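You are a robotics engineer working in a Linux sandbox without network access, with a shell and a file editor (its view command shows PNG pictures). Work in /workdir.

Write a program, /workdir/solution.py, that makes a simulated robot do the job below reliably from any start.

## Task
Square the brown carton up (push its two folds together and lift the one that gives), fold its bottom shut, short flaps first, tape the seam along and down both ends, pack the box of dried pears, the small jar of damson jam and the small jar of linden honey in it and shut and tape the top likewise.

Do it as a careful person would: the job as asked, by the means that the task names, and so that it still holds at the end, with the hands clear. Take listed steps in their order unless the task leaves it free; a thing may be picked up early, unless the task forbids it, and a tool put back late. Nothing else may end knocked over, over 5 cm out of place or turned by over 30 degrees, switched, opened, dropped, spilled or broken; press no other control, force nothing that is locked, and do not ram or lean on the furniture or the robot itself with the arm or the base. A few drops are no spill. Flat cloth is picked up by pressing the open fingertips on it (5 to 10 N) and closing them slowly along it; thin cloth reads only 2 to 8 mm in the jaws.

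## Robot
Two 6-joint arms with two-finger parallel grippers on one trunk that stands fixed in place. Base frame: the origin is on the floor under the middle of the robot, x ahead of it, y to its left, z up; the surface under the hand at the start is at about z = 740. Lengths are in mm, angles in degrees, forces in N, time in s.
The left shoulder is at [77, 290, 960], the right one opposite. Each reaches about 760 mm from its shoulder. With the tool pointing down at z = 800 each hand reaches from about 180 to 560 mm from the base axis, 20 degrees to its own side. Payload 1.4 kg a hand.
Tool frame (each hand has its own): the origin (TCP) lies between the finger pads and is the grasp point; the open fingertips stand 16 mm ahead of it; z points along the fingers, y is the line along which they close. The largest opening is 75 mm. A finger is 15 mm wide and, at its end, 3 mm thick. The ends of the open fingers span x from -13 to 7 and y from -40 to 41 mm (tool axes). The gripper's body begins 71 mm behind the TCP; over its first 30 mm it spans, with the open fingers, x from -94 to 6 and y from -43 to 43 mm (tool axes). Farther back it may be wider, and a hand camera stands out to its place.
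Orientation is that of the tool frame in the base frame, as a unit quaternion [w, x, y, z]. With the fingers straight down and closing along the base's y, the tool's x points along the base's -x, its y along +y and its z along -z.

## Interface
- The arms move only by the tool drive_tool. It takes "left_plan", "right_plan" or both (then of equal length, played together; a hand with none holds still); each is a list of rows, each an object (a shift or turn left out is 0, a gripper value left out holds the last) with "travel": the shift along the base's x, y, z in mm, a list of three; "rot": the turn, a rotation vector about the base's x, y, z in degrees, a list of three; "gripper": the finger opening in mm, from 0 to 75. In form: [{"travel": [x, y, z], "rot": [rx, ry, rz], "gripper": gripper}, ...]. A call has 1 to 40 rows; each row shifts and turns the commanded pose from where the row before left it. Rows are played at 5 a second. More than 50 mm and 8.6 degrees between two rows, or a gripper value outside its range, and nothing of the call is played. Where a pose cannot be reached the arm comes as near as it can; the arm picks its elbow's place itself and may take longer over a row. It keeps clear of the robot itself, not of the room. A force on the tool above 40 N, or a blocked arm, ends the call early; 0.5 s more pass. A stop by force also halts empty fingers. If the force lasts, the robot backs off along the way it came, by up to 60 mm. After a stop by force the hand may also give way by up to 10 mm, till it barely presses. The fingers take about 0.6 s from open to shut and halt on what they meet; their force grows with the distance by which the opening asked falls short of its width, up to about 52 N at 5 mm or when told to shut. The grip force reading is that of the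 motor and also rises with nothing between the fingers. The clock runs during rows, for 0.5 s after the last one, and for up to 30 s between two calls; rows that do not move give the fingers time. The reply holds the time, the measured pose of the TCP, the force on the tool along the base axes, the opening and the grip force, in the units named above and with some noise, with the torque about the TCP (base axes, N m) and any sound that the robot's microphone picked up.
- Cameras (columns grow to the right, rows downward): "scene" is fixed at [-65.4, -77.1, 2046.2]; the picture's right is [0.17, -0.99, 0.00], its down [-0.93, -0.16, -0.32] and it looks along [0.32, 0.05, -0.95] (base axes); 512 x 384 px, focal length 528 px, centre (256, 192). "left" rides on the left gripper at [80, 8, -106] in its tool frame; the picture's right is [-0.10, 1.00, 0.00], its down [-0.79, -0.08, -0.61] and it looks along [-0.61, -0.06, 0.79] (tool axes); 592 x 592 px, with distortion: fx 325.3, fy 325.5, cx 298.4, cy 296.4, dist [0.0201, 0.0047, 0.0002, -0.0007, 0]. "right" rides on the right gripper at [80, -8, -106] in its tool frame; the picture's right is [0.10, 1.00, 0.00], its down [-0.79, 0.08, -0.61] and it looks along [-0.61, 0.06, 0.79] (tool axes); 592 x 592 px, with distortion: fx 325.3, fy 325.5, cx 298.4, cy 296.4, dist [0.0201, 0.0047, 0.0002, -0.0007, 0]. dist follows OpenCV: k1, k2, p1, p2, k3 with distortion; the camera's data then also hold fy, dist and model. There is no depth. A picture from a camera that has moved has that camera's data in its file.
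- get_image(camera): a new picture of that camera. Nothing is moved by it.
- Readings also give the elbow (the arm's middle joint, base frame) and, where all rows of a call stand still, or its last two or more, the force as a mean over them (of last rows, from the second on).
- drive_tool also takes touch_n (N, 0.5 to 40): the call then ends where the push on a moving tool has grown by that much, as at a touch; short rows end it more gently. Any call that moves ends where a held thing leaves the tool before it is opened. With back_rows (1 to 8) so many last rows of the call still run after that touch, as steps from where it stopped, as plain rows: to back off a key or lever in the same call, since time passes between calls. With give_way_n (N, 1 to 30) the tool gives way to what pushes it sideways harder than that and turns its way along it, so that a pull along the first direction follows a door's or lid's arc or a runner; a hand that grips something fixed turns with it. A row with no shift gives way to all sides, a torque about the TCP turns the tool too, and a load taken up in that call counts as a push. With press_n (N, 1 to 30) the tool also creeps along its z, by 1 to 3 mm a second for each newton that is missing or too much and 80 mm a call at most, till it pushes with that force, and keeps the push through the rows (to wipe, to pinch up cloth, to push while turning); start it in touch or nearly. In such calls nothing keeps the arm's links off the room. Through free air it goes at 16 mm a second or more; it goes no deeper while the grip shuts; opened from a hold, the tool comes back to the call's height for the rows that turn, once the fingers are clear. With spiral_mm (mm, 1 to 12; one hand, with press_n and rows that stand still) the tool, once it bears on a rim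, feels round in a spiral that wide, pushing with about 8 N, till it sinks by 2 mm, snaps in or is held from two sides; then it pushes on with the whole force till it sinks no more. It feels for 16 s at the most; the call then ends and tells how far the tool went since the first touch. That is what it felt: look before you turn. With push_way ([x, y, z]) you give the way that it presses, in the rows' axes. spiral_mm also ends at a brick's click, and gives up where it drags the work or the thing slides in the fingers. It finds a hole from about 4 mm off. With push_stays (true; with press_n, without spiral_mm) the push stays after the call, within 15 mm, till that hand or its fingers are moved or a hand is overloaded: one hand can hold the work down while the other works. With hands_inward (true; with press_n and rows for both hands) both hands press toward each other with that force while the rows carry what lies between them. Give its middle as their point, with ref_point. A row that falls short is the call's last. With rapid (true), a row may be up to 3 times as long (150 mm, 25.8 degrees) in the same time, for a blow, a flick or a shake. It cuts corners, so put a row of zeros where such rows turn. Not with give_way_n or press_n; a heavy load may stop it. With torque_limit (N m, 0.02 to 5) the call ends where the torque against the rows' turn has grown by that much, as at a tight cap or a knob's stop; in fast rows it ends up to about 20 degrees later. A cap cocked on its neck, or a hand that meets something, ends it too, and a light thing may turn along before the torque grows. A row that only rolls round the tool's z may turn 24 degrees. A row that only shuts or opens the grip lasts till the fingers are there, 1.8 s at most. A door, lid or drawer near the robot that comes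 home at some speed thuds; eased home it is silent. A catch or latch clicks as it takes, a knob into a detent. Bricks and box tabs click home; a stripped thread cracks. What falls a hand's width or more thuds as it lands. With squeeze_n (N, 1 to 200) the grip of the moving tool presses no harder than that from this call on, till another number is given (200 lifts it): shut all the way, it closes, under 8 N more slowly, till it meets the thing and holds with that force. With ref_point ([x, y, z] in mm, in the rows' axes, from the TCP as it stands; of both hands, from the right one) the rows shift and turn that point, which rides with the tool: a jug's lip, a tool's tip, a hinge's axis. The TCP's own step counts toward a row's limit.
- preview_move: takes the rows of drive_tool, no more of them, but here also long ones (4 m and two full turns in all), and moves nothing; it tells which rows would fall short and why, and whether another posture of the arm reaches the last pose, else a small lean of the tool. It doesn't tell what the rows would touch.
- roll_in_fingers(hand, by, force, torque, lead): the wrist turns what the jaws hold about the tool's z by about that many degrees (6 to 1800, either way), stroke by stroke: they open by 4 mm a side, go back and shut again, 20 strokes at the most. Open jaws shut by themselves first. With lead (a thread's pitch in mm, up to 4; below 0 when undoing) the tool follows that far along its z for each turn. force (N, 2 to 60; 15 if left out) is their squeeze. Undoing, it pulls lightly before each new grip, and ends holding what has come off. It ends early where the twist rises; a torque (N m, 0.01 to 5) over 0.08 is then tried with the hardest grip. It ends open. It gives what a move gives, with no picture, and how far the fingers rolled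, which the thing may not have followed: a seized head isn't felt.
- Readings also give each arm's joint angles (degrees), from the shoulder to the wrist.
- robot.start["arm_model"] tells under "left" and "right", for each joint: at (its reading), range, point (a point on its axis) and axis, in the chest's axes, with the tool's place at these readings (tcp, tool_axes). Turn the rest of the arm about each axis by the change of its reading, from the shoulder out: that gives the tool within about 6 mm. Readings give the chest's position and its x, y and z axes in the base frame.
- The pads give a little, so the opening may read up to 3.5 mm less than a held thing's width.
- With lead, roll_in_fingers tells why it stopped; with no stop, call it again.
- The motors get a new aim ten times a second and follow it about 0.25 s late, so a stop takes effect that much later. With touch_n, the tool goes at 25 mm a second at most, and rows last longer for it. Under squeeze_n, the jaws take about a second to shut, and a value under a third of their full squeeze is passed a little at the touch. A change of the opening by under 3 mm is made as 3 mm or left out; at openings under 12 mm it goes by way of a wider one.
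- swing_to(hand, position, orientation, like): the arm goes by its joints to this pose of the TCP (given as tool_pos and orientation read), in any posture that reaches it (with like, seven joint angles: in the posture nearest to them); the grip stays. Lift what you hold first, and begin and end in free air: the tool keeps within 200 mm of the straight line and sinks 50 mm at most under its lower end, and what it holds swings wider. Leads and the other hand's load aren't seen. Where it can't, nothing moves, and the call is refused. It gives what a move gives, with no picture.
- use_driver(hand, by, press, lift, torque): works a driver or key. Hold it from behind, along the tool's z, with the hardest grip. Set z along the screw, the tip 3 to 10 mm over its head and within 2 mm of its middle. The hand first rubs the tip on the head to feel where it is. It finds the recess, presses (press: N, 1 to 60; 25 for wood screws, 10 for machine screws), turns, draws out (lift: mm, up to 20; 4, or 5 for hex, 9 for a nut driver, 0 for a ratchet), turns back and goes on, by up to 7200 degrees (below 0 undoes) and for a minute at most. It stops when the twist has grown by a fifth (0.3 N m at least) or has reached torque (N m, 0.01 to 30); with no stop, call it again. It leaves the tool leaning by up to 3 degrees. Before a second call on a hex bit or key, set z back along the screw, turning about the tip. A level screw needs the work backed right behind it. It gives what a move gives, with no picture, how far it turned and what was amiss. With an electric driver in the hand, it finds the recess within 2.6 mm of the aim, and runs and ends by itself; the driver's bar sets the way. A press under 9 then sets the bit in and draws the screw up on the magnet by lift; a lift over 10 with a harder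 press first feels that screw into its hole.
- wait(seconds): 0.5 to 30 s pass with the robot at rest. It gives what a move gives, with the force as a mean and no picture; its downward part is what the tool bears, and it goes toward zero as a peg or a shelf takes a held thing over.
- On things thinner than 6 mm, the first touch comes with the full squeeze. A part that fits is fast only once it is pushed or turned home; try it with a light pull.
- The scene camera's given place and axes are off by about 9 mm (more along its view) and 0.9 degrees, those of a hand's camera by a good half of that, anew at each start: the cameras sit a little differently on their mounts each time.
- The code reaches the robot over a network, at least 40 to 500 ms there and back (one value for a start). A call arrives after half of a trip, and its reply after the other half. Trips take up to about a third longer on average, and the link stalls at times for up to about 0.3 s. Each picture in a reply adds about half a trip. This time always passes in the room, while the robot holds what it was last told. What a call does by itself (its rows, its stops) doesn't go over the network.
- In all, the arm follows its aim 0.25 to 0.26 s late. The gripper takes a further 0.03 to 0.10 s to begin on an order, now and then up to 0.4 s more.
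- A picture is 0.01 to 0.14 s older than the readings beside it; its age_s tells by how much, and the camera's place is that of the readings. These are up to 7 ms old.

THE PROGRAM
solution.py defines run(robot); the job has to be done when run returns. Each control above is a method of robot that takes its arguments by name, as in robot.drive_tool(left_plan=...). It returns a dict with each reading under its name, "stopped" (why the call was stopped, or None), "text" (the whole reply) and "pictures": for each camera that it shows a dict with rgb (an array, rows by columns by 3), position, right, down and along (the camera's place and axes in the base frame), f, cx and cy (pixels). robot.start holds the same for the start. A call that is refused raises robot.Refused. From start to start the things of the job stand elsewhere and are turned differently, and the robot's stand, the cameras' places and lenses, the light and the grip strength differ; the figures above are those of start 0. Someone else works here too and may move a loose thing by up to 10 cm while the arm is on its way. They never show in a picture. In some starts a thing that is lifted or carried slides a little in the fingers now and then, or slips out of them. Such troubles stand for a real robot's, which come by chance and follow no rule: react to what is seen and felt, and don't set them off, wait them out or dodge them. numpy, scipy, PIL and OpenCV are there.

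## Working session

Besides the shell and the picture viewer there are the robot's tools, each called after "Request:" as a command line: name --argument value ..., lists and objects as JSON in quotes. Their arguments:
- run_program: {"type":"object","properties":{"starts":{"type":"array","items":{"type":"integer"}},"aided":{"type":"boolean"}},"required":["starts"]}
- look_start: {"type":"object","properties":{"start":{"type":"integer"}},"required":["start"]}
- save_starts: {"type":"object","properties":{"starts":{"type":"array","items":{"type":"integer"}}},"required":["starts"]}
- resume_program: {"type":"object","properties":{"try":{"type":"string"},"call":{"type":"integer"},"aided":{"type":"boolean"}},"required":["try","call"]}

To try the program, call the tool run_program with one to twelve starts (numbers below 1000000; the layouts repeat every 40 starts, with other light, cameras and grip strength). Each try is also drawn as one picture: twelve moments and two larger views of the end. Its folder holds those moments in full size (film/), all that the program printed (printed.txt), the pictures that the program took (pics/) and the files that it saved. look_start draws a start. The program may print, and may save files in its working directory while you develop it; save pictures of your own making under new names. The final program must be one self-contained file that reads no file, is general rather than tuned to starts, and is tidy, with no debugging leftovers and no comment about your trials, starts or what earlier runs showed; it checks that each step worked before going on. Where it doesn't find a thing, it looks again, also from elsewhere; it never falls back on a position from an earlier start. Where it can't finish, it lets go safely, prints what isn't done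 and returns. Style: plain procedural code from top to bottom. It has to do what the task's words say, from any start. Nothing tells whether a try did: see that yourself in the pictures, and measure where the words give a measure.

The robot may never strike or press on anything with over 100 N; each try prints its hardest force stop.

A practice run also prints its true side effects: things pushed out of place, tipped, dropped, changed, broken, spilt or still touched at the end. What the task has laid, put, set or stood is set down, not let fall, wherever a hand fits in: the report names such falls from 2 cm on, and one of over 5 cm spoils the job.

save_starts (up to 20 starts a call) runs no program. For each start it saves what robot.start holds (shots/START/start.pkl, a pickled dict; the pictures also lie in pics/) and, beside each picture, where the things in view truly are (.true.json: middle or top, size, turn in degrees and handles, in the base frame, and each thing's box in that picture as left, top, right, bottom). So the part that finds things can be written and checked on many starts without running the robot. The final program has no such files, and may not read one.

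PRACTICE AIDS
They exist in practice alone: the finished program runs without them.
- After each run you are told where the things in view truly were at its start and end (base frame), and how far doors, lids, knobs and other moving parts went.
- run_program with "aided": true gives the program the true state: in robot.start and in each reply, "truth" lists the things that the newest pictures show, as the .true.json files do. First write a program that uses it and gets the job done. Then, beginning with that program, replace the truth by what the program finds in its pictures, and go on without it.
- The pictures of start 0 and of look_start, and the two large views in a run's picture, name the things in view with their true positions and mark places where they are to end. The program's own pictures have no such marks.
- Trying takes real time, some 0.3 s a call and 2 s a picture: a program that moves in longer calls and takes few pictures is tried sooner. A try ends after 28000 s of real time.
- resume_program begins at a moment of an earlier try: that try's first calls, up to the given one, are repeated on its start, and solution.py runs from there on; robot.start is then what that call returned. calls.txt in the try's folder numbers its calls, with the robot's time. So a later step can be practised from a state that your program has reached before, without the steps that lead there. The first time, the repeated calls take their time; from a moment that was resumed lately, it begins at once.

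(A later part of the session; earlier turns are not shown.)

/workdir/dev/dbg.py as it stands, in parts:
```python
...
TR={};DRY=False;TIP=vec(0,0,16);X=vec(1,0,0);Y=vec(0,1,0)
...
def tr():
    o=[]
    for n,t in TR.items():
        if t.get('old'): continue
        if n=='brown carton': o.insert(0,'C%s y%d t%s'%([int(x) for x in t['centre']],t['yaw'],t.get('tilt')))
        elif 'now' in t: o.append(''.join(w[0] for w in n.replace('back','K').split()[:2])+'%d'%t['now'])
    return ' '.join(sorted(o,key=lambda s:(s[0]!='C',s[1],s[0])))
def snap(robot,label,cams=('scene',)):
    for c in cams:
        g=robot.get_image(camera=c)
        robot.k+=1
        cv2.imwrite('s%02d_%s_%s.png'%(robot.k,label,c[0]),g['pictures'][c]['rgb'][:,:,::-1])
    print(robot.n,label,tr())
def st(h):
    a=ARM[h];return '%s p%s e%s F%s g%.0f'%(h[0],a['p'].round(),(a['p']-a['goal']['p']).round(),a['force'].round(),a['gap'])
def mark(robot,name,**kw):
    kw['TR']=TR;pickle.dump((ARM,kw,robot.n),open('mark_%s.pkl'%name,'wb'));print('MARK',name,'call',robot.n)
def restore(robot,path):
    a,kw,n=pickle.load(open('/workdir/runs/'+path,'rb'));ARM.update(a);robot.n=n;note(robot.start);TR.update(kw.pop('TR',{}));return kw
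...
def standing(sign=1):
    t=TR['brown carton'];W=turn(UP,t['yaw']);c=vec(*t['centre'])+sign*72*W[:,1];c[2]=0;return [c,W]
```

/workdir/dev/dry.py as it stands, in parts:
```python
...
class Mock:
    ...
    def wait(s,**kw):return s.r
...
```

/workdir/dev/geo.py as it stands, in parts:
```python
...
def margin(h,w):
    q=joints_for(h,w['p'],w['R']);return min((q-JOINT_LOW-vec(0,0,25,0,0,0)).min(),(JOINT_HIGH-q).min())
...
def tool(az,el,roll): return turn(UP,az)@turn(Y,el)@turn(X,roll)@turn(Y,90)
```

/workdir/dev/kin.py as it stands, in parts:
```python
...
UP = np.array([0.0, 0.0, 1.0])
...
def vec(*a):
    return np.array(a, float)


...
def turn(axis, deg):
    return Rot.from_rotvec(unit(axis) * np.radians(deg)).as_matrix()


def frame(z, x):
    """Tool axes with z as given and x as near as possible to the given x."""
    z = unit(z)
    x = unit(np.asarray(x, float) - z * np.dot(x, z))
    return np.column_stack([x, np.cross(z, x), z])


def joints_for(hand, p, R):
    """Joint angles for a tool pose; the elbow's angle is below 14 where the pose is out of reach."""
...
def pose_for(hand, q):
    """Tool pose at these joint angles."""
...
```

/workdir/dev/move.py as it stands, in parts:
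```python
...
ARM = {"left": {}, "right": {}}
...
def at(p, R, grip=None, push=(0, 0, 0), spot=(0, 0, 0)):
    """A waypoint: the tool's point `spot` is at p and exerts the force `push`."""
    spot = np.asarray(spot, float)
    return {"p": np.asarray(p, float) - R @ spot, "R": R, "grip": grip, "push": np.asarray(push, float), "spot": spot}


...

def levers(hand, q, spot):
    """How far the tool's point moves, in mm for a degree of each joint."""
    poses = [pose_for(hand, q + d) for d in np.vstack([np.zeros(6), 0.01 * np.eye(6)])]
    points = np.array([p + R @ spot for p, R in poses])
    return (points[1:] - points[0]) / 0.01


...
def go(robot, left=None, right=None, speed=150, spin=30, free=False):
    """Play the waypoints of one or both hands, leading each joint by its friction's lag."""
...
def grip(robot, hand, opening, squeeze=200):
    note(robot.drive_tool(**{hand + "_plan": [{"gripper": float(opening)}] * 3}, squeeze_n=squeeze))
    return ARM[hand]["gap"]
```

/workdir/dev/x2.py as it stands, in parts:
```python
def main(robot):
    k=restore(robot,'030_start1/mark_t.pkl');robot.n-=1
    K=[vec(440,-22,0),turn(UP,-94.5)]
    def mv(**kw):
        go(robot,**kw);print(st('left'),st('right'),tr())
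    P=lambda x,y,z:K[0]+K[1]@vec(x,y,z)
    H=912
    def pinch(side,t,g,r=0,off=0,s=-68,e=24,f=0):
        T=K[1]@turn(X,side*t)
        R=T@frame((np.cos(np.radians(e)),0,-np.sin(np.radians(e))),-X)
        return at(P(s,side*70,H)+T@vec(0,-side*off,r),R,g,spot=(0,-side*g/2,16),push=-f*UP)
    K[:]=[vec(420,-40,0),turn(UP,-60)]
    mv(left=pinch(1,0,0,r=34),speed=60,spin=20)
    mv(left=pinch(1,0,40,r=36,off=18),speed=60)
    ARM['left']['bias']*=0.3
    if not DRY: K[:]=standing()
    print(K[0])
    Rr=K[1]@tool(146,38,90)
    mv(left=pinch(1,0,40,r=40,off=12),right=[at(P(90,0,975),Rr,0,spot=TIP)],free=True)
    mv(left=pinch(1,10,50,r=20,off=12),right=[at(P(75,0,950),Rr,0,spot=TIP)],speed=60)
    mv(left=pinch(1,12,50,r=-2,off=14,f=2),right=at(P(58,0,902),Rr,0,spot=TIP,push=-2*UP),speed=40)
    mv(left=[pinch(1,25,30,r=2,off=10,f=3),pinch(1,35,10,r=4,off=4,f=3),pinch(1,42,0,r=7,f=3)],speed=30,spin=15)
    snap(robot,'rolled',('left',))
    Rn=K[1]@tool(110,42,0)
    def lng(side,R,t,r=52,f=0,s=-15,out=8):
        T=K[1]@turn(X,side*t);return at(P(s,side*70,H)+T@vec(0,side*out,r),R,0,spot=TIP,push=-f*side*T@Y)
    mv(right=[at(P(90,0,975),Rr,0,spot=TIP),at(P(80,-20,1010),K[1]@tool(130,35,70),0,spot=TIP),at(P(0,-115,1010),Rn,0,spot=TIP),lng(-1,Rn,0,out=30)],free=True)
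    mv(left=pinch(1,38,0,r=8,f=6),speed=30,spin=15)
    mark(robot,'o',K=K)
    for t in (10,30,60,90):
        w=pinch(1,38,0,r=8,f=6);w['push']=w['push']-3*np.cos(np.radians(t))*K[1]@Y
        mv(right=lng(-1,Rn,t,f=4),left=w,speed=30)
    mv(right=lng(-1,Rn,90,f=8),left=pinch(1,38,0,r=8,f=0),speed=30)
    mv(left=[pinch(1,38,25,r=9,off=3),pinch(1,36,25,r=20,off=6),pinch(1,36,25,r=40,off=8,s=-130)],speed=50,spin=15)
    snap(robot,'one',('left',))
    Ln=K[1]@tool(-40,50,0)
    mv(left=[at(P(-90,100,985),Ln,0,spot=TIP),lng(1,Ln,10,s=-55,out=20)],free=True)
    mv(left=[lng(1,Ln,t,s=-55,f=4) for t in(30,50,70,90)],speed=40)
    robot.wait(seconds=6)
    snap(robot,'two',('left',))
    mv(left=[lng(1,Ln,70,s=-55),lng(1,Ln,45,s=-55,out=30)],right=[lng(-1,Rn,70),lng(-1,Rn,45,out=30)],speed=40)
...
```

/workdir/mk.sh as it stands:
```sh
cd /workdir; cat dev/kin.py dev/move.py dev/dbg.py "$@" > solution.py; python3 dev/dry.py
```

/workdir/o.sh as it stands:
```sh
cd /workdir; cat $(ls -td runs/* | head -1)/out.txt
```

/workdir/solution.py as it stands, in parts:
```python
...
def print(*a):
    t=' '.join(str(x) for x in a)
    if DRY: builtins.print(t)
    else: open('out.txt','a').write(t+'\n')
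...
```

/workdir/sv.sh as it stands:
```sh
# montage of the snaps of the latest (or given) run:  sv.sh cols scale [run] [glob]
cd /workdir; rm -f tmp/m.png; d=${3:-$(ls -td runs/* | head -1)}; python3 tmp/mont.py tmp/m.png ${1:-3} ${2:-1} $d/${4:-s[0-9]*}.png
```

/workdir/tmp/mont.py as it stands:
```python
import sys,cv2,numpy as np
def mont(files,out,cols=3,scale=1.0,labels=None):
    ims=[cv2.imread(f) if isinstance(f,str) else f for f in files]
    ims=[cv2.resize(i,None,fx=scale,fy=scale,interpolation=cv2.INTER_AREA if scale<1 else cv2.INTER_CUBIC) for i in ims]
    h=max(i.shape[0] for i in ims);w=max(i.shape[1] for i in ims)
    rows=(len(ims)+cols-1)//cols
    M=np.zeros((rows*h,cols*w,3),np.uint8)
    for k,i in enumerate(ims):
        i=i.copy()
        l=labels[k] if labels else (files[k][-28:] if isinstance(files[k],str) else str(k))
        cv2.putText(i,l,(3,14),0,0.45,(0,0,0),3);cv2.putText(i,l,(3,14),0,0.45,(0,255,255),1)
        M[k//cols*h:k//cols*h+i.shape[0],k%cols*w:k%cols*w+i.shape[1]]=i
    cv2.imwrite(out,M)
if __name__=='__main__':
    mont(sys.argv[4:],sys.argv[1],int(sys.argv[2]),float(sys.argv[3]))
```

```bash
cd /workdir && ./o.sh | tail -n +6; ./sv.sh 5 0.6 2>/dev/null
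```

```text
l p[458.  61. 921.] e[ 3. -1.  3.] F[ 0. -0.  4.] g49 r p[ 464. -114.  914.] e[-4. -1.  2.] F[ 3. -1.  3.] g0 C[376, -92, 861] y-56 t90 Kb0 fb-1 lb93 rb98 Kt1 ft0 rt0 Kw92 lw87 rw87
l p[439.  54. 915.] e[-1.  3. -7.] F[1. 1. 4.] g4 r p[ 464. -112.  913.] e[-4.  1.  1.] F[ 1. -1.  1.] g0 C[376, -93, 861] y-54 t90 Kb40 fb-1 lb87 rb99 Kt0 ft0 rt0 Kw92 lw87 rw87
135 rolled C[376, -93, 861] y-54 t90 Kb40 fb-1 lb87 rb99 Kt0 ft0 lt1 rt0 Kw92 lw87 rw87
l p[439.  54. 915.] e[-1.  3. -7.] F[0. 0. 4.] g4 r p[ 323. -106.  968.] e[-14.  -1.  -6.] F[ 0. -0.  0.] g0 C[376, -93, 861] y-54 t90 Kb41 fb-1 lb87 rb88 Kt0 ft0 lt1 rt0 Kw92 lw87 rw87
l p[438.  56. 915.] e[-2.  5. -8.] F[ 1. -1.  2.] g4 r p[ 330. -104.  972.] e[-8.  1. -3.] F[ 1. -0.  2.] g0 C[375, -93, 861] y-53 t90 Kb38 fb-1 lb87 rb88 Kt0 ft1 lt1 rt0 Kw92 lw87 rw87
MARK o call 137
l p[437.  54. 915.] e[-3.  3. -8.] F[ 2. -0.  2.] g4 r p[370. -86. 978.] e[7. 1. 2.] F[-6. -5. -1.] g0 C[378, -94, 862] y-53 t90 Kb38 fb10 lb87 rb88 Kt0 ft1 lt1 rt0 Kw92 lw87 rw87
l p[442.  60. 915.] e[ 2.  9. -8.] F[5. 1. 2.] g4 r p[380. -82. 964.] e[ 2. -5. -7.] F[-7. -6. -1.] g0 C[390, -91, 865] y-49 t91 Kb38 fb12 lb87 rb88 Kt3 ft1 lt1 rt0 Kw92 lw87 rw87
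l p[444.  66. 915.] e[ 4. 15. -8.] F[4. 2. 2.] g4 r p[379. -83. 926.] e[-17. -18. -29.] F[-7. -6. -1.] g0 C[397, -87, 865] y-48 t91 Kb38 fb2 lb87 rb88 Kt5 ft1 lt1 rt0 Kw92 lw87 rw87
l p[449.  73. 915.] e[ 9. 22. -8.] F[4. 3. 2.] g4 r p[388. -77. 918.] e[-18. -18. -13.] F[-6. -7. 10.] g0 C[406, -79, 861] y-46 t90 Kb37 fb3 lb87 rb88 Kt6 ft-5 lt1 rt0 Kw92 lw87 rw87
l p[451.  76. 918.] e[11. 25. -6.] F[ 5.  4. -5.] g4 r p[389. -75. 916.] e[-16. -16. -14.] F[-6. -6. 13.] g0 C[409, -76, 861] y-46 t90 Kb37 fb3 lb87 rb88 Kt1 ft-9 lt1 rt0 Kw92 lw87 rw87
l p[397.  94. 962.] e[4. 0. 9.] F[ 2. -2. -0.] g25 r p[389. -74. 895.] e[-16. -15. -35.] F[ 1. -2.  2.] g0 C[422, -63, 861] y-30 t90 Kb21 fb1 lb75 rb87 Kt1 ft0 lt1 rt0 Kw92 lw87 rw87
144 one C[422, -63, 861] y-30 t90 Kb21 fb1 lb75 rb87 ft0 rt0 Kw92 lw87 rw87
   ! 145 stopped in row 11 (left hand): the held thing left the tool; the commanded pose is now the measured one
l p[479.  47. 983.] e[ 6. -2.  4.] F[-5.  2. -3.] g0 r p[386. -78. 892.] e[-19. -19. -39.] F[ 0. -0.  0.] g0 C[436, -89, 861] y-62 t90 Kb19 fb1 lb74 rb87 ft1 rt0 Kw92 lw87 rw87
l p[414.  27. 922.] e[ -7.  13. -10.] F[ 4. -0.  3.] g0 r p[386. -78. 892.] e[-19. -19. -39.] F[0. 1. 0.] g0 C[436, -89, 861] y-62 t90 Kb19 fb1 lb74 rb87 ft1 rt0 Kw92 lw87 rw87
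149 two C[436, -89, 861] y-62 t90 Kb19 fb1 lb74 rb87 ft1 lt1 rt0 Kw92 lw87 rw87
l p[454.  40. 985.] e[3. 5. 3.] F[-6.  2. -2.] g0 r p[387. -74. 996.] e[12.  5. 15.] F[ 1.  0. -1.] g0 C[436, -89, 861] y-62 t90 Kb19 fb1 lb74 rb87 ft1 lt1 rt0 Kw92 lw87 rw87
152 rel C[436, -89, 861] y-62 t90 Kb19 fb1 lb74 rb87 ft1 lt1 rt0 Kw92 lw87 rw87
MARK b call 152
```

```bash
cd /workdir && python3 - <<'E'
s=open('dev/x2.py').read()
a=s.index("    K[:]=[vec(420");b=s.index("    Rn=K[1]")
s=s[:a]+"    K[:]=k['K']\n"+s[b:]
a=s.index("    mv(right=[at(P(90,0,975)");b=s.index("    mv(right=lng(-1,Rn,90,f=8)")
s=s[:a]+'''    for t,f in ((5,3),(12,7),(20,9),(35,8),(60,6),(90,5)):
        w=pinch(1,38,0,r=10,f=6);w['push']=w['push']-0.8*f*np.cos(np.radians(t))*K[1]@Y
        mv(right=lng(-1,Rn,t,f=f,r=54,s=-30),left=w,speed=30)
        assert DRY or TR['front bottom flap']['now']>t-20
'''+s[b:]
s=s.replace("030_start1/mark_t.pkl');robot.n-=1","035_start1/mark_o.pkl')").replace("s=-15,out=8","s=-15,out=6").replace("mv(right=lng(-1,Rn,90,f=8),","mv(right=lng(-1,Rn,90,f=8,s=-30),").replace("s=-55","s=-70")
open('dev/x2.py','w').write(s)
E
./mk.sh dev/x2.py
```

```text
dry left [ 18. -11.  52. -44.  51. -75.] [ 38.  38. 152.  80.  85. -39.] t=21
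dry right [ 28. -13. 117.  10.  71. -19.] [ 32.   9. 126.  21.  76. -15.] t=21
```

Request:
resume_program --try "035_start1" --call 137 --aided true

```text
start 1: the program ran to its end; ended at 417 s after 16 calls; force stops 0; side effects: none; picture: runs/036_start1/film.png
truly, at the start (base frame, mm): brown carton middle [446.0, -31.0, 742.0], turned -75.0 degrees; box of dried pears middle [648.0, 197.0, 770.0], turned -98.0 degrees; brown carton inside top [403.0, -43.0, 813.0], turned -75.0 degrees; small jar of damson jam middle [620.0, 29.0, 776.0], turned 70.0 degrees; small jar of linden honey middle [533.0, 219.0, 776.0], turned -125.0 degrees; brown carton front bottom flap middle [363.0, -54.0, 742.0], turned to 0.0 degrees (shut 90.0, open 0.0); brown carton left bottom flap middle [359.0, -24.0, 748.0], turned to 0.0 degrees (shut 90.0, open 0.0); brown carton back bottom flap middle [399.0, -189.0, 751.0], turned to 0.0 degrees (shut 90.0, open 0.0); brown carton left wall middle [438.0, -2.0, 748.0], turned to 2.0 degrees (shut 90.0, open 0.0); brown carton right bottom flap middle [411.0, -217.0, 744.0], turned to -0.0 degrees (shut 90.0, open 0.0); brown carton back wall middle [482.0, -167.0, 751.0], turned to 178.0 degrees (shut 90.0, open 0.0); brown carton right wall middle [490.0, -196.0, 744.0], turned to 2.0 degrees (shut 90.0, open 0.0); brown carton left top flap middle [518.0, 19.0, 748.0], turned to 0.0 degrees (shut 90.0, open 0.0); brown carton front top flap middle [529.0, -9.0, 742.0], turned to 0.0 degrees (shut 90.0, open 0.0); brown carton back top flap middle [566.0, -144.0, 751.0], turned to 0.0 degrees (shut 90.0, open 0.0); brown carton right top flap middle [570.0, -174.0, 744.0], turned to -0.0 degrees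 (shut 90.0, open 0.0)
truly, at the end (base frame, mm): brown carton middle [362.0, -114.0, 861.0], turned -48.0 degrees; box of dried pears middle [648.0, 197.0, 770.0], turned -98.0 degrees; brown carton inside top [416.0, -66.0, 906.0], turned -48.0 degrees; small jar of damson jam middle [620.0, 29.0, 776.0], turned 70.0 degrees; small jar of linden honey middle [543.0, 214.0, 776.0], turned -122.0 degrees; brown carton front bottom flap middle [384.0, -95.0, 934.0], turned to 53.0 degrees (shut 90.0, open 0.0); brown carton back bottom flap middle [464.0, -31.0, 945.0], turned to 21.5 degrees (shut 90.0, open 0.0); brown carton left bottom flap middle [373.0, -20.0, 909.0], turned to 88.7 degrees (shut 90.0, open 0.0); brown carton right bottom flap middle [463.0, -116.0, 910.0], turned to 87.9 degrees (shut 90.0, open 0.0); brown carton back wall middle [474.0, -23.0, 861.0], turned to 92.7 degrees (shut 90.0, open 0.0); brown carton left wall middle [350.0, 8.0, 861.0], turned to 87.3 degrees (shut 90.0, open 0.0); brown carton right wall middle [486.0, -144.0, 861.0], turned to 87.3 degrees (shut 90.0, open 0.0); brown carton front top flap middle [363.0, -113.0, 775.0], turned to 1.8 degrees (shut 90.0, open 0.0); brown carton back top flap middle [474.0, -22.0, 775.0], turned to -0.7 degrees (shut 90.0, open 0.0); brown carton left top flap middle [351.0, 7.0, 779.0], turned to 1.1 degrees (shut 90.0, open 0.0); brown carton right top flap middle [486.0, -144.0, 779.0], turned to 0.0 degrees (shut 90.0, open 0.0)
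truly, parts that move: brown carton front bottom flap turns from 90 (shut) to 0 (open) degrees: 0 at the start, -1.4 to 90.3 on the way, 53 at the end; brown carton left bottom flap turns from 90 (shut) to 0 (open) degrees: 0 at the start, 0 to 93.2 on the way, 88.7 at the end; brown carton back bottom flap turns from 90 (shut) to 0 (open) degrees: 0 at the start, 0 to 41.2 on the way, 21.5 at the end; brown carton left wall turns from 90 (shut) to 0 (open) degrees: 2 at the start, 2 to 87.7 on the way, 87.3 at the end; brown carton right bottom flap turns from 90 (shut) to 0 (open) degrees: -0 at the start, -0 to 99.2 on the way, 87.9 at the end; brown carton back wall turns from 90 (shut) to 0 (open) degrees: 178 at the start, 92.3 to 178 on the way, 92.7 at the end; brown carton right wall turns from 90 (shut) to 0 (open) degrees: 2 at the start, 2 to 87.7 on the way, 87.3 at the end; brown carton left top flap turns from 90 (shut) to 0 (open) degrees: 0 at the start, 0 to 1.1 on the way, 1.1 at the end
```

```bash
cd /workdir && ./o.sh ; ./sv.sh 5 0.6 2>/dev/null
```

```text
l p[436.  54. 915.] e[ -3.   4. -10.] F[3. 1. 2.] g4 r p[361. -74. 981.] e[8. 2. 4.] F[-5. -5. -0.] g0 C[377, -94, 862] y-53 t90 Kb37 fb10 lb87 rb88 Kt0 ft1 rt0 Kw92 lw87 rw87
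l p[436.  54. 915.] e[ -3.   3. -10.] F[5. 1. 2.] g4 r p[373. -68. 986.] e[14.  5.  9.] F[-5. -5. -0.] g0 C[377, -94, 862] y-52 t90 Kb37 fb19 lb87 rb88 Kt0 ft1 rt0 Kw92 lw87 rw87
l p[435.  53. 915.] e[ -4.   3. -10.] F[5. 4. 3.] g4 r p[380. -63. 982.] e[15.  5.  7.] F[-7. -5.  0.] g0 C[378, -95, 861] y-52 t90 Kb37 fb26 lb87 rb88 Kt0 ft1 rt0 Kw92 lw87 rw87
l p[436.  53. 915.] e[ -4.   3. -10.] F[5. 3. 2.] g4 r p[388. -57. 975.] e[13.  4.  5.] F[-6. -4.  1.] g0 C[378, -95, 861] y-52 t90 Kb37 fb37 lb88 rb88 Kt0 ft1 rt0 Kw92 lw87 rw87
l p[436.  54. 915.] e[ -3.   4. -10.] F[3. 0. 1.] g4 r p[399. -48. 960.] e[9. 3. 5.] F[-3. -2.  5.] g0 C[377, -95, 861] y-52 t90 Kb37 fb57 lb88 rb88 Kt0 ft1 rt0 Kw92 lw87 rw87
l p[436.  55. 915.] e[ -3.   4. -10.] F[2. 0. 2.] g4 r p[406. -41. 932.] e[7. 4. 3.] F[ 1. -1.  6.] g0 C[377, -95, 861] y-52 t90 Kb37 fb85 lb89 rb89 Kt0 ft1 rt0 Kw92 lw87 rw87
l p[439.  55. 917.] e[-1.  4. -7.] F[-2.  1.  1.] g4 r p[401. -45. 927.] e[ 4.  2. -1.] F[3. 1. 5.] g0 C[377, -95, 861] y-53 t90 Kb37 fb90 lb89 rb89 Kt0 ft1 rt0 Kw92 lw87 rw87
l p[397.  94. 961.] e[ 3. -0.  8.] F[ 2. -2. -1.] g25 r p[400. -45. 927.] e[ 3.  1. -1.] F[2. 2. 6.] g0 C[376, -97, 861] y-52 t90 Kb20 fb90 lb90 rb90 Kt0 ft1 rt0 Kw92 lw87 rw87
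146 one C[376, -97, 861] y-52 t90 Kb20 fb90 lb90 rb90 Kt0 ft1 lt1 rt0 Kw92 lw87 rw87
l p[463.  64. 994.] e[-1.  2. 15.] F[ 1. -2.  1.] g0 r p[400. -45. 927.] e[ 3.  1. -1.] F[2. 1. 6.] g0 C[376, -97, 861] y-52 t90 Kb20 fb90 lb90 rb90 Kt0 ft1 lt1 rt0 Kw92 lw87 rw87
l p[429.  35. 944.] e[16.  8. 14.] F[3. 2. 8.] g0 r p[399. -46. 927.] e[ 2.  1. -2.] F[2. 0. 6.] g0 C[367, -104, 860] y-52 t90 Kb41 fb90 lb90 rb90 Kt-1 ft10 lt1 rt0 Kw92 lw87 rw87
150 two C[367, -104, 860] y-52 t90 Kb39 fb90 lb90 rb90 Kt-1 ft10 lt1 rt0 Kw92 lw87 rw87
l p[446.  48. 983.] e[3. 1. 1.] F[-5.  1. -2.] g0 r p[382. -75. 988.] e[7. 4. 7.] F[ 1.  1. -1.] g0 C[362, -114, 861] y-48 t90 Kb21 fb53 lb88 rb87 Kt0 ft1 lt1 rt0 Kw92 lw87 rw87
153 rel C[362, -114, 861] y-48 t90 Kb21 fb53 lb88 rb87 Kt0 ft1 lt1 rt0 Kw92 lw87 rw87
MARK b call 153
```

```bash
cd /workdir
ls runs/016_start1 runs/017_start1| head -40; sed -n '/^def main/,$p' runs/016_start1/solution.py; python3 - <<'E'
import sys;sys.path.insert(0,'tmp')
print(open('tmp/util.py').read())
E
```

```text
runs/016_start1:
calls.txt
film
film.png
log.pkl
mark_b.pkl
mark_c.pkl
pics
printed.txt
s01_up_l.png
s02_roll_l.png
s03_roll_s.png
s04_span_l.png
s05_span_s.png
s06_t45_l.png
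s07_t60_l.png
s08_t75_l.png
s09_t90_l.png
s10_end_l.png
s11_end_s.png
solution.py

runs/017_start1:
calls.txt
film
film.png
log.pkl
pics
printed.txt
s01_on_l.png
s02_roll_l.png
s03_span_l.png
s04_span_s.png
s05_span_l.png
solution.py
def main(robot):
    k=restore(robot,'011_start1/mark_flat.pkl')
    D=frame((0.2,0,-1),-X);L=frame((0.1,-0.8,-0.6),-X)
    print(st('left'),st('right'))
    up=lambda h,d:at(ARM[h]['goal']['p']+d*UP,ARM[h]['goal']['R'])
    go(robot,left=[up('left',40),at((421,-33,790),D,0,spot=TIP)],right=[up('right',80),at((380,-350,900),D,50)],free=True)
    go(robot,left=[at((421,-33,750),D,0,spot=TIP,push=-5*UP),at((535,-33,750),frame((0.5,-0.3,-1),-X),0,spot=TIP,push=(2,0,-5))],speed=60)
    go(robot,left=[up('left',40),at((540,30,800),L,0,spot=TIP)],free=True)
    g=turn(UP,32);u,v,w=g.T;c=vec(541,-528,769)
    G=frame(u*np.tan(np.radians(25))-w,-u);P=c-55*u-18*v
    go(robot,right=[at(P+100*UP,G,50,spot=TIP),at(P+30*UP-15*u,G,spot=TIP)],free=True)
    go(robot,right=at(P-22*UP,G,spot=TIP),speed=40)
    grip(robot,'right',0);print(st('right'))
    Rg=ARM['right']['R'].T@g;roller=ARM['right']['R'].T@(c+141.5*u-50.5*v-ARM['right']['p'])
    ARM['right']['load']=(4.7,ARM['right']['R'].T@(c+10*u-ARM['right']['p']))
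    go(robot,right=at(P+130*UP,G,spot=TIP),speed=60);print(st('right'),robot.last['right_wrist_torque'],TR['red tape gun'])
    U=lambda t:turn(Y,t)@turn(X,90)@Rg.T
    def rp(): return ARM['right']['p']+ARM['right']['R']@roller
    def mv(x,z,t,push=(0,0,0),**kw):
        go(robot,right=at((x+110,-100,z),U(t),spot=roller,push=push),speed=40,spin=20,**kw);print(x,z,t,rp().round(),ARM['right']['force'],robot.last['right_wrist_torque'],ARM['left']['force'])
    go(robot,right=at((630,-100,830),U(30),spot=roller),left=at((540,30,750),L,push=-10*UP,spot=TIP),speed=100,spin=20);print(st('right'),rp())
    mv(520,790,30,free=True)
    snap(robot,'up',('left',))
    mark(robot,'b',Rg=Rg,roller=roller)
    mv(520,765,30)
    mv(520,765,30,-6*UP)
    for x in (500,470,440,410): mv(x,765,30,-6*UP)
    snap(robot,'roll',('left','scene'))
    mark(robot,'c',Rg=Rg,roller=roller)
    mv(405,790,30)
    mv(380,800,35)
    snap(robot,'span',('left','scene'))
    for t in (45,60,75,90):
        mv(370-(t-30)/3,800,t)
        snap(robot,'t%d'%t,('left',))
    mv(330,820,60)
    snap(robot,'end',('left','scene'))
    print([n for n in TR if 'flap' not in n and 'wall' not in n])
import json,cv2,numpy as np,pickle,glob,sys
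sys.path.insert(0,'/workdir/dev'); sys.path.insert(0,'/workdir/tmp')
from mont import mont
np.set_printoptions(precision=1,suppress=True,linewidth=160)
def loadpic(f):
    c=json.load(open(f.replace('.png','.json')))
    c={k:(np.array(v) if isinstance(v,list) else v) for k,v in c.items()}
    c['rgb']=cv2.imread(f)[:,:,::-1].copy();return c
def proj(c,P):
    P=np.asarray(P,float);d=P-c['position']
    z=d@c['along'];x=d@c['right']/z;y=d@c['down']/z
    if 'dist' in c:
        k1,k2,p1,p2,k3=c['dist'];r=x*x+y*y;g=1+k1*r+k2*r*r+k3*r**3
        x,y=x*g+2*p1*x*y+p2*(r+2*x*x),y*g+p1*(r+2*y*y)+2*p2*x*y
    return np.stack([c['cx']+c['f']*x,c['cy']+c.get('fy',c['f'])*y],-1)
def rect(c,o,u,v,ur,vr,s=3,grid=10):
    a=np.arange(ur[0],ur[1],1/s);b=np.arange(vr[1],vr[0],-1/s)
    A,B=np.meshgrid(a,b);P=np.array(o)+A[...,None]*np.array(u)+B[...,None]*np.array(v)
    m=proj(c,P).astype(np.float32);im=cv2.remap(c['rgb'][:,:,::-1].copy(),m[...,0],m[...,1],cv2.INTER_CUBIC)
    if grid:
        ov=im.copy()
        for g in range(int(np.ceil(ur[0]/grid))*grid,ur[1],grid):
            x=int((g-ur[0])*s);cv2.line(ov,(x,0),(x,im.shape[0]),(255,255,0) if g%50 else (255,0,0),1)
            if g%50==0: cv2.putText(im,str(g),(x,12),0,0.45,(0,0,0),1);cv2.putText(ov,str(g),(x,12),0,0.45,(0,0,0),1)
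        for g in range(int(np.ceil(vr[0]/grid))*grid,vr[1],grid):
            y=int((vr[1]-g)*s);cv2.line(ov,(0,y),(im.shape[1],y),(255,255,0) if g%50 else (255,0,0),1)
            if g%50==0: cv2.putText(im,str(g),(0,y),0,0.45,(0,0,0),1);cv2.putText(ov,str(g),(0,y),0,0.45,(0,0,0),1)
        im=cv2.addWeighted(im,0.7,ov,0.3,0)
    return im
```

```bash
cd /workdir && ls -t tmp/*.png | head -20; ls runs/003_start0 runs/004_start0 runs/005_start1 runs/005_start1/pics runs/004_start0/pics | head -90 | tr '\n' ' '; python3 tmp/mont.py tmp/m.png 3 0.9 runs/016_start1/s01_up_l.png runs/016_start1/s06_t45_l.png runs/016_start1/s09_t90_l.png
```

```text
tmp/m.png
tmp/a.png
runs/003_start0: calls.txt film film.png pics printed.txt solution.py  runs/004_start0: calls.txt film film.png pics printed.txt solution.py  runs/004_start0/pics: 000_left.json 000_left.png 000_right.json 000_right.png 000_scene.json 000_scene.png 002_right.json 002_right.png 005_right.json 005_right.png 007_right.json 007_right.png 009_right.json 009_right.png 012_right.json 012_right.png 015_right.json 015_right.png 017_right.json 017_right.png 020_right.json 020_right.png 022_right.json 022_right.png  runs/005_start1: calls.txt film film.png log.pkl pics printed.txt solution.py  runs/005_start1/pics: 000_left.json 000_left.png 000_right.json 000_right.png 000_scene.json 000_scene.png 
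```

View /workdir/tmp/m.png

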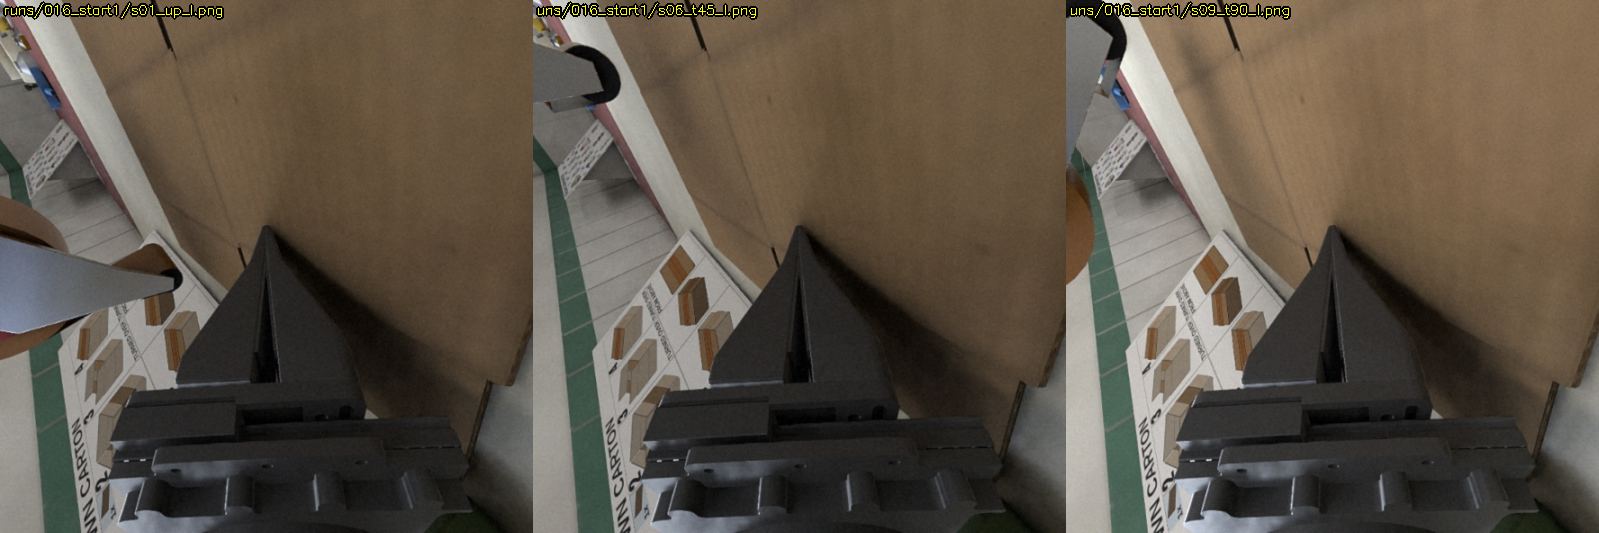

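```bash
cd /workdir && python3 tmp/mont.py tmp/m.png 5 0.6 runs/004_start0/pics/0[0-2][1-9]_right.png runs/004_start0/pics/020_right.png runs/017_start1/s01_on_l.png
```

```text
(no output)
```

View /workdir/tmp/m.png

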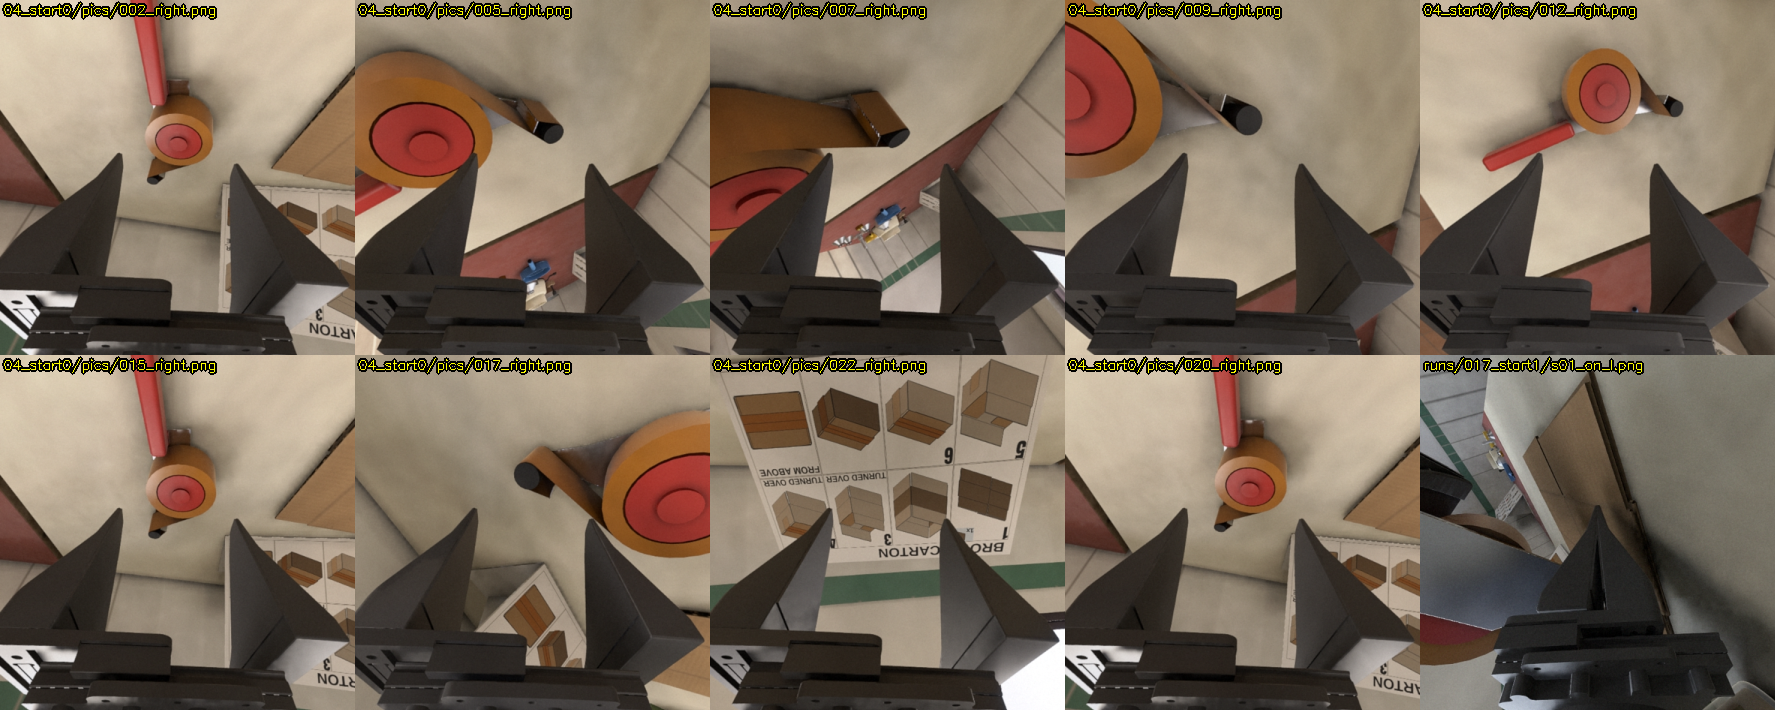

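```bash
cd /workdir && cat > tmp/t6.py <<'E'
exec(open('/workdir/dev/geo.py').read())
import itertools
def grasp(kind,tilt,u0=-60):
    R=frame((np.tan(np.radians(tilt)),0,-1),(kind,0,0));p=vec(u0,-18,-20)-R@TIP
    return R.T,R.T@(vec(141.5,-50.5,0)-p)
def path(H):
    return [(130,H-55,100),(116,H-55,100),(116,H+16,100),(116,H+16,80),(50,H+16,60),(-50,H+16,45),(-116,H+16,30),(-116,H-55,28),(-135,H-60,40)]
for kind in(-1,1):
  for psi in(20,0,-20,-40,-55,-70,110,125,140,160,180):
    best=[]
    for tilt,cx,cy in itertools.product((-25,-10,10,25,35),(400,440,480),(-120,-40,40)):
        Rg,ro=grasp(kind,tilt);W=turn(UP,psi);m=99
        for H in(912,845):
            for s,z,t in path(H):
                m=min(m,margin('right',at(vec(cx,cy,z)+W@X*s,W@turn(Y,t)@turn(X,90)@Rg.T,spot=ro)))
        best.append((round(m),tilt,cx,cy))
    print(kind,psi,sorted(best)[::-1][:5])
E
python3 tmp/t6.py
```

```text
-1 20 [(-84, -10, 400, 40), (-113, -10, 440, 40), (-124, 10, 400, 40), (-125, -25, 400, 40), (-128, -25, 440, 40)]
-1 0 [(-40, 10, 440, 40), (-42, 10, 400, 40), (-51, -10, 480, -40), (-51, -10, 400, 40), (-52, 10, 440, -40)]
-1 -20 [(-22, 25, 400, -120), (-24, 25, 440, -40), (-25, 25, 400, -40), (-28, 25, 440, -120), (-31, 35, 400, 40)]
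-1 -40 [(-32, 35, 480, -120), (-33, 25, 440, -120), (-33, 25, 400, -120), (-34, 25, 480, -120), (-35, 35, 480, -40)]
-1 -55 [(-45, 25, 400, -120), (-46, 35, 480, -120), (-46, 25, 440, -120), (-47, 25, 480, -120), (-50, 35, 480, -40)]
-1 -70 [(-52, -10, 480, 40), (-52, -10, 400, -40), (-53, 35, 400, -120), (-53, -10, 480, -40), (-53, -10, 440, 40)]
-1 110 [(-113, -25, 400, -120), (-136, -10, 400, -120), (-142, -25, 440, -120), (-165, -10, 440, -120), (-166, 10, 400, -120)]
-1 125 [(-115, -25, 400, -120), (-143, -25, 400, -40), (-150, -10, 400, -120), (-154, -25, 440, -120), (-168, -10, 400, -40)]
-1 140 [(-139, -25, 400, -120), (-166, -25, 400, -40), (-176, -25, 440, -120), (-178, -10, 400, -120), (-202, -25, 440, -40)]
-1 160 [(-154, -25, 400, -120), (-190, -25, 440, -120), (-192, -25, 400, -40), (-199, -10, 400, -120), (-225, -25, 480, -120)]
-1 180 [(-141, -25, 400, -120), (-170, -25, 440, -120), (-195, -25, 400, -40), (-200, -25, 480, -120), (-201, -10, 400, -120)]
1 20 [(-101, -10, 400, 40), (-135, -10, 440, 40), (-149, -25, 440, 40), (-149, -25, 400, 40), (-162, -25, 480, -40)]
1 0 [(-40, -10, 440, 40), (-46, -10, 400, 40), (-52, 10, 400, 40), (-59, -10, 480, 40), (-59, -25, 440, 40)]
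1 -20 [(12, 10, 400, 40), (7, 10, 440, 40), (0, 10, 400, -40), (-1, 10, 440, -40), (-13, -10, 480, 40)]
1 -40 [(33, 10, 400, 40), (32, 10, 480, 40), (32, 10, 440, 40), (24, 25, 400, 40), (23, 25, 400, -40)]
1 -55 [(36, 10, 480, -40), (35, 10, 480, 40), (32, 10, 440, -40), (31, 10, 440, 40), (27, 10, 400, -40)]
1 -70 [(29, 10, 480, -120), (26, 10, 480, -40), (24, 10, 440, -120), (22, 10, 440, -40), (20, 10, 400, -120)]
1 110 [(-141, -25, 400, -120), (-166, -10, 400, -120), (-172, -25, 440, -120), (-180, 35, 400, -120), (-184, 10, 400, -120)]
1 125 [(-173, -25, 400, -120), (-187, -25, 400, -40), (-198, -10, 400, -120), (-209, -10, 400, -40), (-212, -25, 440, -120)]
1 140 [(-202, -25, 400, -120), (-226, -25, 400, -40), (-233, -10, 400, -120), (-241, -25, 440, -120), (-253, -10, 400, -40)]
1 160 [(-222, -25, 400, -120), (-258, -25, 400, -40), (-259, -25, 440, -120), (-262, -10, 400, -120), (-293, -10, 400, -40)]
1 180 [(-209, -25, 400, -120), (-238, -25, 440, -120), (-264, -25, 400, -40), (-267, -25, 480, -120), (-270, -10, 400, -120)]
```

```bash
cd /workdir
cat > dev/x2.py <<'E'
def main(robot):
    k=restore(robot,'036_start1/mark_b.pkl')
    K=[vec(418,-68,0),turn(UP,-48)]
    def mv(**kw):
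        go(robot,**kw);print(st('left'),st('right'),tr())
    P=lambda x,y,z:K[0]+K[1]@vec(x,y,z)
    H=912
    Rn=K[1]@tool(110,38,0);Ln=K[1]@tool(-40,42,0)
    def lng(side,R,t,r=52,f=0,s=-15,out=6,extra=0):
        T=K[1]@turn(X,side*t);return at(P(s,side*70,H)+T@vec(0,side*out,r),R,0,spot=TIP,push=-f*side*T@Y+extra*K[1]@Y)
    mv(right=lng(-1,Rn,45,out=25,s=10),left=lng(1,Ln,20,s=-60,out=25))
    mv(right=[lng(-1,Rn,60,s=10,f=1,r=48),lng(-1,Rn,90,s=10,f=9,r=45)],speed=40)
    for t,f in((30,3),(45,6),(65,6),(90,7)):
        mv(left=lng(1,Ln,t,s=-60,f=f),right=lng(-1,Rn,90,s=10,f=9,r=45,extra=0.7*f*np.cos(np.radians(t))),speed=40)
    robot.wait(seconds=6)
    mv(left=[lng(1,Ln,70,s=-60),lng(1,Ln,45,s=-60,out=30)],right=[lng(-1,Rn,70,s=10,r=48),lng(-1,Rn,45,out=30,s=10)],speed=40)
    if not DRY: K[:]=standing()
    mark(robot,'f',K=K)
    def G(c,yaw,kind,z,tilt,g=None,u0=-60):
        u,v,w=turn(UP,yaw).T
        return at(c+u0*u-18*v+UP*z,frame(u*np.tan(np.radians(tilt))-w,kind*u),g,spot=TIP)
    c=vec(541,-528,0);c2=vec(500,-470,0)
    Lh=K[1]@tool(0,40,0)
    mv(right=[at((380,-300,1000),tool(0,60,0),50),G(c,32,-1,850,20),G(c,32,-1,800,20)],left=at(P(-60,0,980),Lh,60,spot=TIP),free=True)
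    mv(right=G(c,32,-1,748,20),left=[at(P(-60,0,945),Lh,60,spot=TIP),at(P(-60,0,918),Lh,45,spot=TIP,push=-9*UP)],speed=40)
    grip(robot,'right',0)
    ARM['right']['load']=(3.8,ARM['right']['R'].T@(c+769*UP-ARM['right']['p']))
    mv(right=[G(c,32,-1,765,20),G(c2,50,-1,765,20)],speed=60)
    ARM['right']['load']=None
    mv(right=G(c2,50,-1,748,20),speed=30)
    grip(robot,'right',55)
    go(robot,right=G(c2,50,-1,850,20))
    snap(robot,'gun',('right',));print(TR['red tape gun'])
    if not DRY: t=TR['red tape gun'];c2=vec(*t['centre'][:2],0);yaw=t['yaw']
    else: yaw=50
    w=G(c2,yaw,1,850,10)
    mv(right=[at(w['p']+20*UP,turn(UP,a)@frame(-UP,w['R'][:,0])) for a in (120,60)]+[w,G(c2,yaw,1,800,10)],free=True,spin=40)
    mv(right=G(c2,yaw,1,747,10),speed=40)
    grip(robot,'right',0);print(st('right'))
    snap(robot,'g2',('right',));print(TR['red tape gun'])
    g=turn(UP,yaw);u,v,_=g.T;c2=c2+769*UP;A=ARM['right']
    Rg=A['R'].T@g;roller=A['R'].T@(c2+141.5*u-50.5*v-A['p'])
    A['load']=(3.8,A['R'].T@(c2+10*u-A['p']))
    mv(right=G(c2-769*UP,yaw,1,920,10),speed=80);print(TR['red tape gun'])
    mark(robot,'g',K=K,Rg=Rg,roller=roller)
    U=lambda t:K[1]@turn(Y,t)@turn(X,90)@Rg.T
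    w=at(P(170,0,900),U(100),spot=roller)
    q0=joints_for('right',A['goal']['p'],A['goal']['R']);q1=joints_for('right',w['p'],w['R'])
    path=[at(*pose_for('right',q0+(q1-q0)*i/10)) for i in range(1,11)]
    print('line ',q0,q1,[(p['p']+p['R']@roller).round() for p in path])
    mv(right=path,free=True);print(TR['red tape gun'])
    snap(robot,'up',('scene','left'))
    mark(robot,'u',K=K,Rg=Rg,roller=roller)
E
./mk.sh dev/x2.py
```

```text
line 253 line 295 line 263 line 181 Trouble('the right hand cannot reach [ 473. -530.  886.] (joints [-27.  71.   8.  95.  90. -17.])')
dry left [ 24.   2.  76.   7.  48. -59.] [ 45.  26. 124.  56.  89.  -1.] t=28
dry right [-35. -13.  39.  11.  55. -81.] [ 23.  65. 128.  71.  91.   0.] t=28
```

```bash
cd /workdir && python3 - <<'E'
s=open('dev/x2.py').read()
s=s.replace("c2=vec(500,-470,0)","c2=vec(440,-430,0)")
s=s.replace("[at(w['p']+20*UP,turn(UP,a)@frame(-UP,w['R'][:,0])) for a in (120,60)]+[w,","swing('right',w)+[")
a=s.index("    q0=joints_for");b=s.index("    print('line ',q0")
s=s[:a]+"    path=swing('right',w)\n"+s[b:].replace("q0,q1,","")
open('dev/x2.py','w').write(s)
m=open('dev/move.py').read()
m=m.replace("def levers(",'''def swing(hand, w, start=None):
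    """Waypoints that lead to w with all joints turning evenly."""
    start = start or ARM[hand]["goal"]
    a, b = joints_for(hand, start["p"], start["R"]), joints_for(hand, w["p"], w["R"])
    n = int(np.abs(b - a).max() / 15) + 1
    return [at(*pose_for(hand, a + (b - a) * i / n), w["grip"]) for i in range(1, n)] + [w]


def levers(''')
open('dev/move.py','w').write(m)
E
./mk.sh dev/x2.py
```

```text
line  [array([ 558., -285.,  977.]), array([ 526., -230.,  990.]), array([ 490., -194.,  982.]), array([ 463., -180.,  958.]), array([ 458., -181.,  928.]), array([ 482., -190.,  904.]), array([ 532., -194.,  900.])]
dry left [ 24.   2.  76.   7.  48. -59.] [ 45.  26. 124.  56.  89.  -1.] t=48
dry right [-39. -13.  39.  -8.  38. -80.] [ 23.  65. 128.  71.  91.  93.] t=48
```

```bash
cd /workdir && sed -i "s/path=swing('right',w)/path=swing('right',at(P(260,-30,930),U(100),spot=roller))+[w]/" dev/x2.py && ./mk.sh dev/x2.py
```

```text
line  [array([ 562., -296.,  988.]), array([ 534., -253., 1009.]), array([ 500., -228., 1008.]), array([ 478., -224.,  987.]), array([ 479., -238.,  958.]), array([ 510., -261.,  934.]), array([ 570., -281.,  930.]), array([ 532., -194.,  900.])]
dry left [ 24.   2.  76.   7.  48. -59.] [ 45.  26. 124.  56.  89.  -1.] t=49
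dry right [-39. -13.  39.  -8.  29. -80.] [ 23.  65. 128.  71.  91.  93.] t=49
```

Request:
resume_program --try "036_start1" --call 153 --aided true

```text
start 1: the program ran to its end; ended at 484 s after 24 calls; force stops 0; side effects: parcel back bottom is still touched; parcel front bottom is still touched; parcel gun is still touched; picture: runs/037_start1/film.png
truly, at the start (base frame, mm): brown carton middle [446.0, -31.0, 742.0], turned -75.0 degrees; box of dried pears middle [648.0, 197.0, 770.0], turned -98.0 degrees; brown carton inside top [403.0, -43.0, 813.0], turned -75.0 degrees; small jar of damson jam middle [620.0, 29.0, 776.0], turned 70.0 degrees; small jar of linden honey middle [533.0, 219.0, 776.0], turned -125.0 degrees; brown carton front bottom flap middle [363.0, -54.0, 742.0], turned to 0.0 degrees (shut 90.0, open 0.0); brown carton left bottom flap middle [359.0, -24.0, 748.0], turned to 0.0 degrees (shut 90.0, open 0.0); brown carton back bottom flap middle [399.0, -189.0, 751.0], turned to 0.0 degrees (shut 90.0, open 0.0); brown carton left wall middle [438.0, -2.0, 748.0], turned to 2.0 degrees (shut 90.0, open 0.0); brown carton right bottom flap middle [411.0, -217.0, 744.0], turned to -0.0 degrees (shut 90.0, open 0.0); brown carton back wall middle [482.0, -167.0, 751.0], turned to 178.0 degrees (shut 90.0, open 0.0); brown carton right wall middle [490.0, -196.0, 744.0], turned to 2.0 degrees (shut 90.0, open 0.0); brown carton left top flap middle [518.0, 19.0, 748.0], turned to 0.0 degrees (shut 90.0, open 0.0); brown carton front top flap middle [529.0, -9.0, 742.0], turned to 0.0 degrees (shut 90.0, open 0.0); brown carton back top flap middle [566.0, -144.0, 751.0], turned to 0.0 degrees (shut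 90.0, open 0.0); brown carton right top flap middle [570.0, -174.0, 744.0], turned to -0.0 degrees (shut 90.0, open 0.0)
truly, at the end (base frame, mm): brown carton middle [361.0, -121.0, 861.0], turned -46.0 degrees; box of dried pears middle [648.0, 197.0, 770.0], turned -98.0 degrees; small jar of damson jam middle [620.0, 29.0, 776.0], turned 70.0 degrees; brown carton left bottom flap middle [368.0, -27.0, 908.0], turned to 89.8 degrees (shut 90.0, open 0.0); brown carton left wall middle [345.0, 0.0, 861.0], turned to 87.2 degrees (shut 90.0, open 0.0); brown carton front bottom flap middle [387.0, -96.0, 912.0], turned to 90.1 degrees (shut 90.0, open 0.0); brown carton back bottom flap middle [443.0, -50.0, 913.0], turned to 88.4 degrees (shut 90.0, open 0.0); red tape gun middle [575.0, -242.0, 1034.0], turned 124.0 degrees; brown carton back wall middle [469.0, -26.0, 861.0], turned to 92.8 degrees (shut 90.0, open 0.0); brown carton right bottom flap middle [462.0, -120.0, 908.0], turned to 89.8 degrees (shut 90.0, open 0.0); brown carton front top flap middle [362.0, -120.0, 775.0], turned to 1.2 degrees (shut 90.0, open 0.0); brown carton right wall middle [486.0, -146.0, 861.0], turned to 87.2 degrees (shut 90.0, open 0.0); brown carton right top flap middle [486.0, -147.0, 779.0], turned to 0.0 degrees (shut 90.0, open 0.0); carton leaflet middle [840.0, -185.0, 873.0], turned -86.0 degrees
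truly, parts that move: brown carton front bottom flap turns from 90 (shut) to 0 (open) degrees: 0 at the start, -1.3 to 90.3 on the way, 90.1 at the end; brown carton left bottom flap turns from 90 (shut) to 0 (open) degrees: 0 at the start, 0 to 90 on the way, 89.8 at the end; brown carton back bottom flap turns from 90 (shut) to 0 (open) degrees: 0 at the start, 0 to 90.3 on the way, 88.4 at the end; brown carton left wall turns from 90 (shut) to 0 (open) degrees: 2 at the start, 2 to 87.7 on the way, 87.2 at the end; brown carton right bottom flap turns from 90 (shut) to 0 (open) degrees: -0 at the start, -0 to 90 on the way, 89.8 at the end; brown carton back wall turns from 90 (shut) to 0 (open) degrees: 178 at the start, 92.3 to 178 on the way, 92.8 at the end; brown carton right wall turns from 90 (shut) to 0 (open) degrees: 2 at the start, 2 to 87.7 on the way, 87.2 at the end; brown carton left top flap turns from 90 (shut) to 0 (open) degrees: 0 at the start, 0 to 1.1 on the way, 1.1 at the end
```

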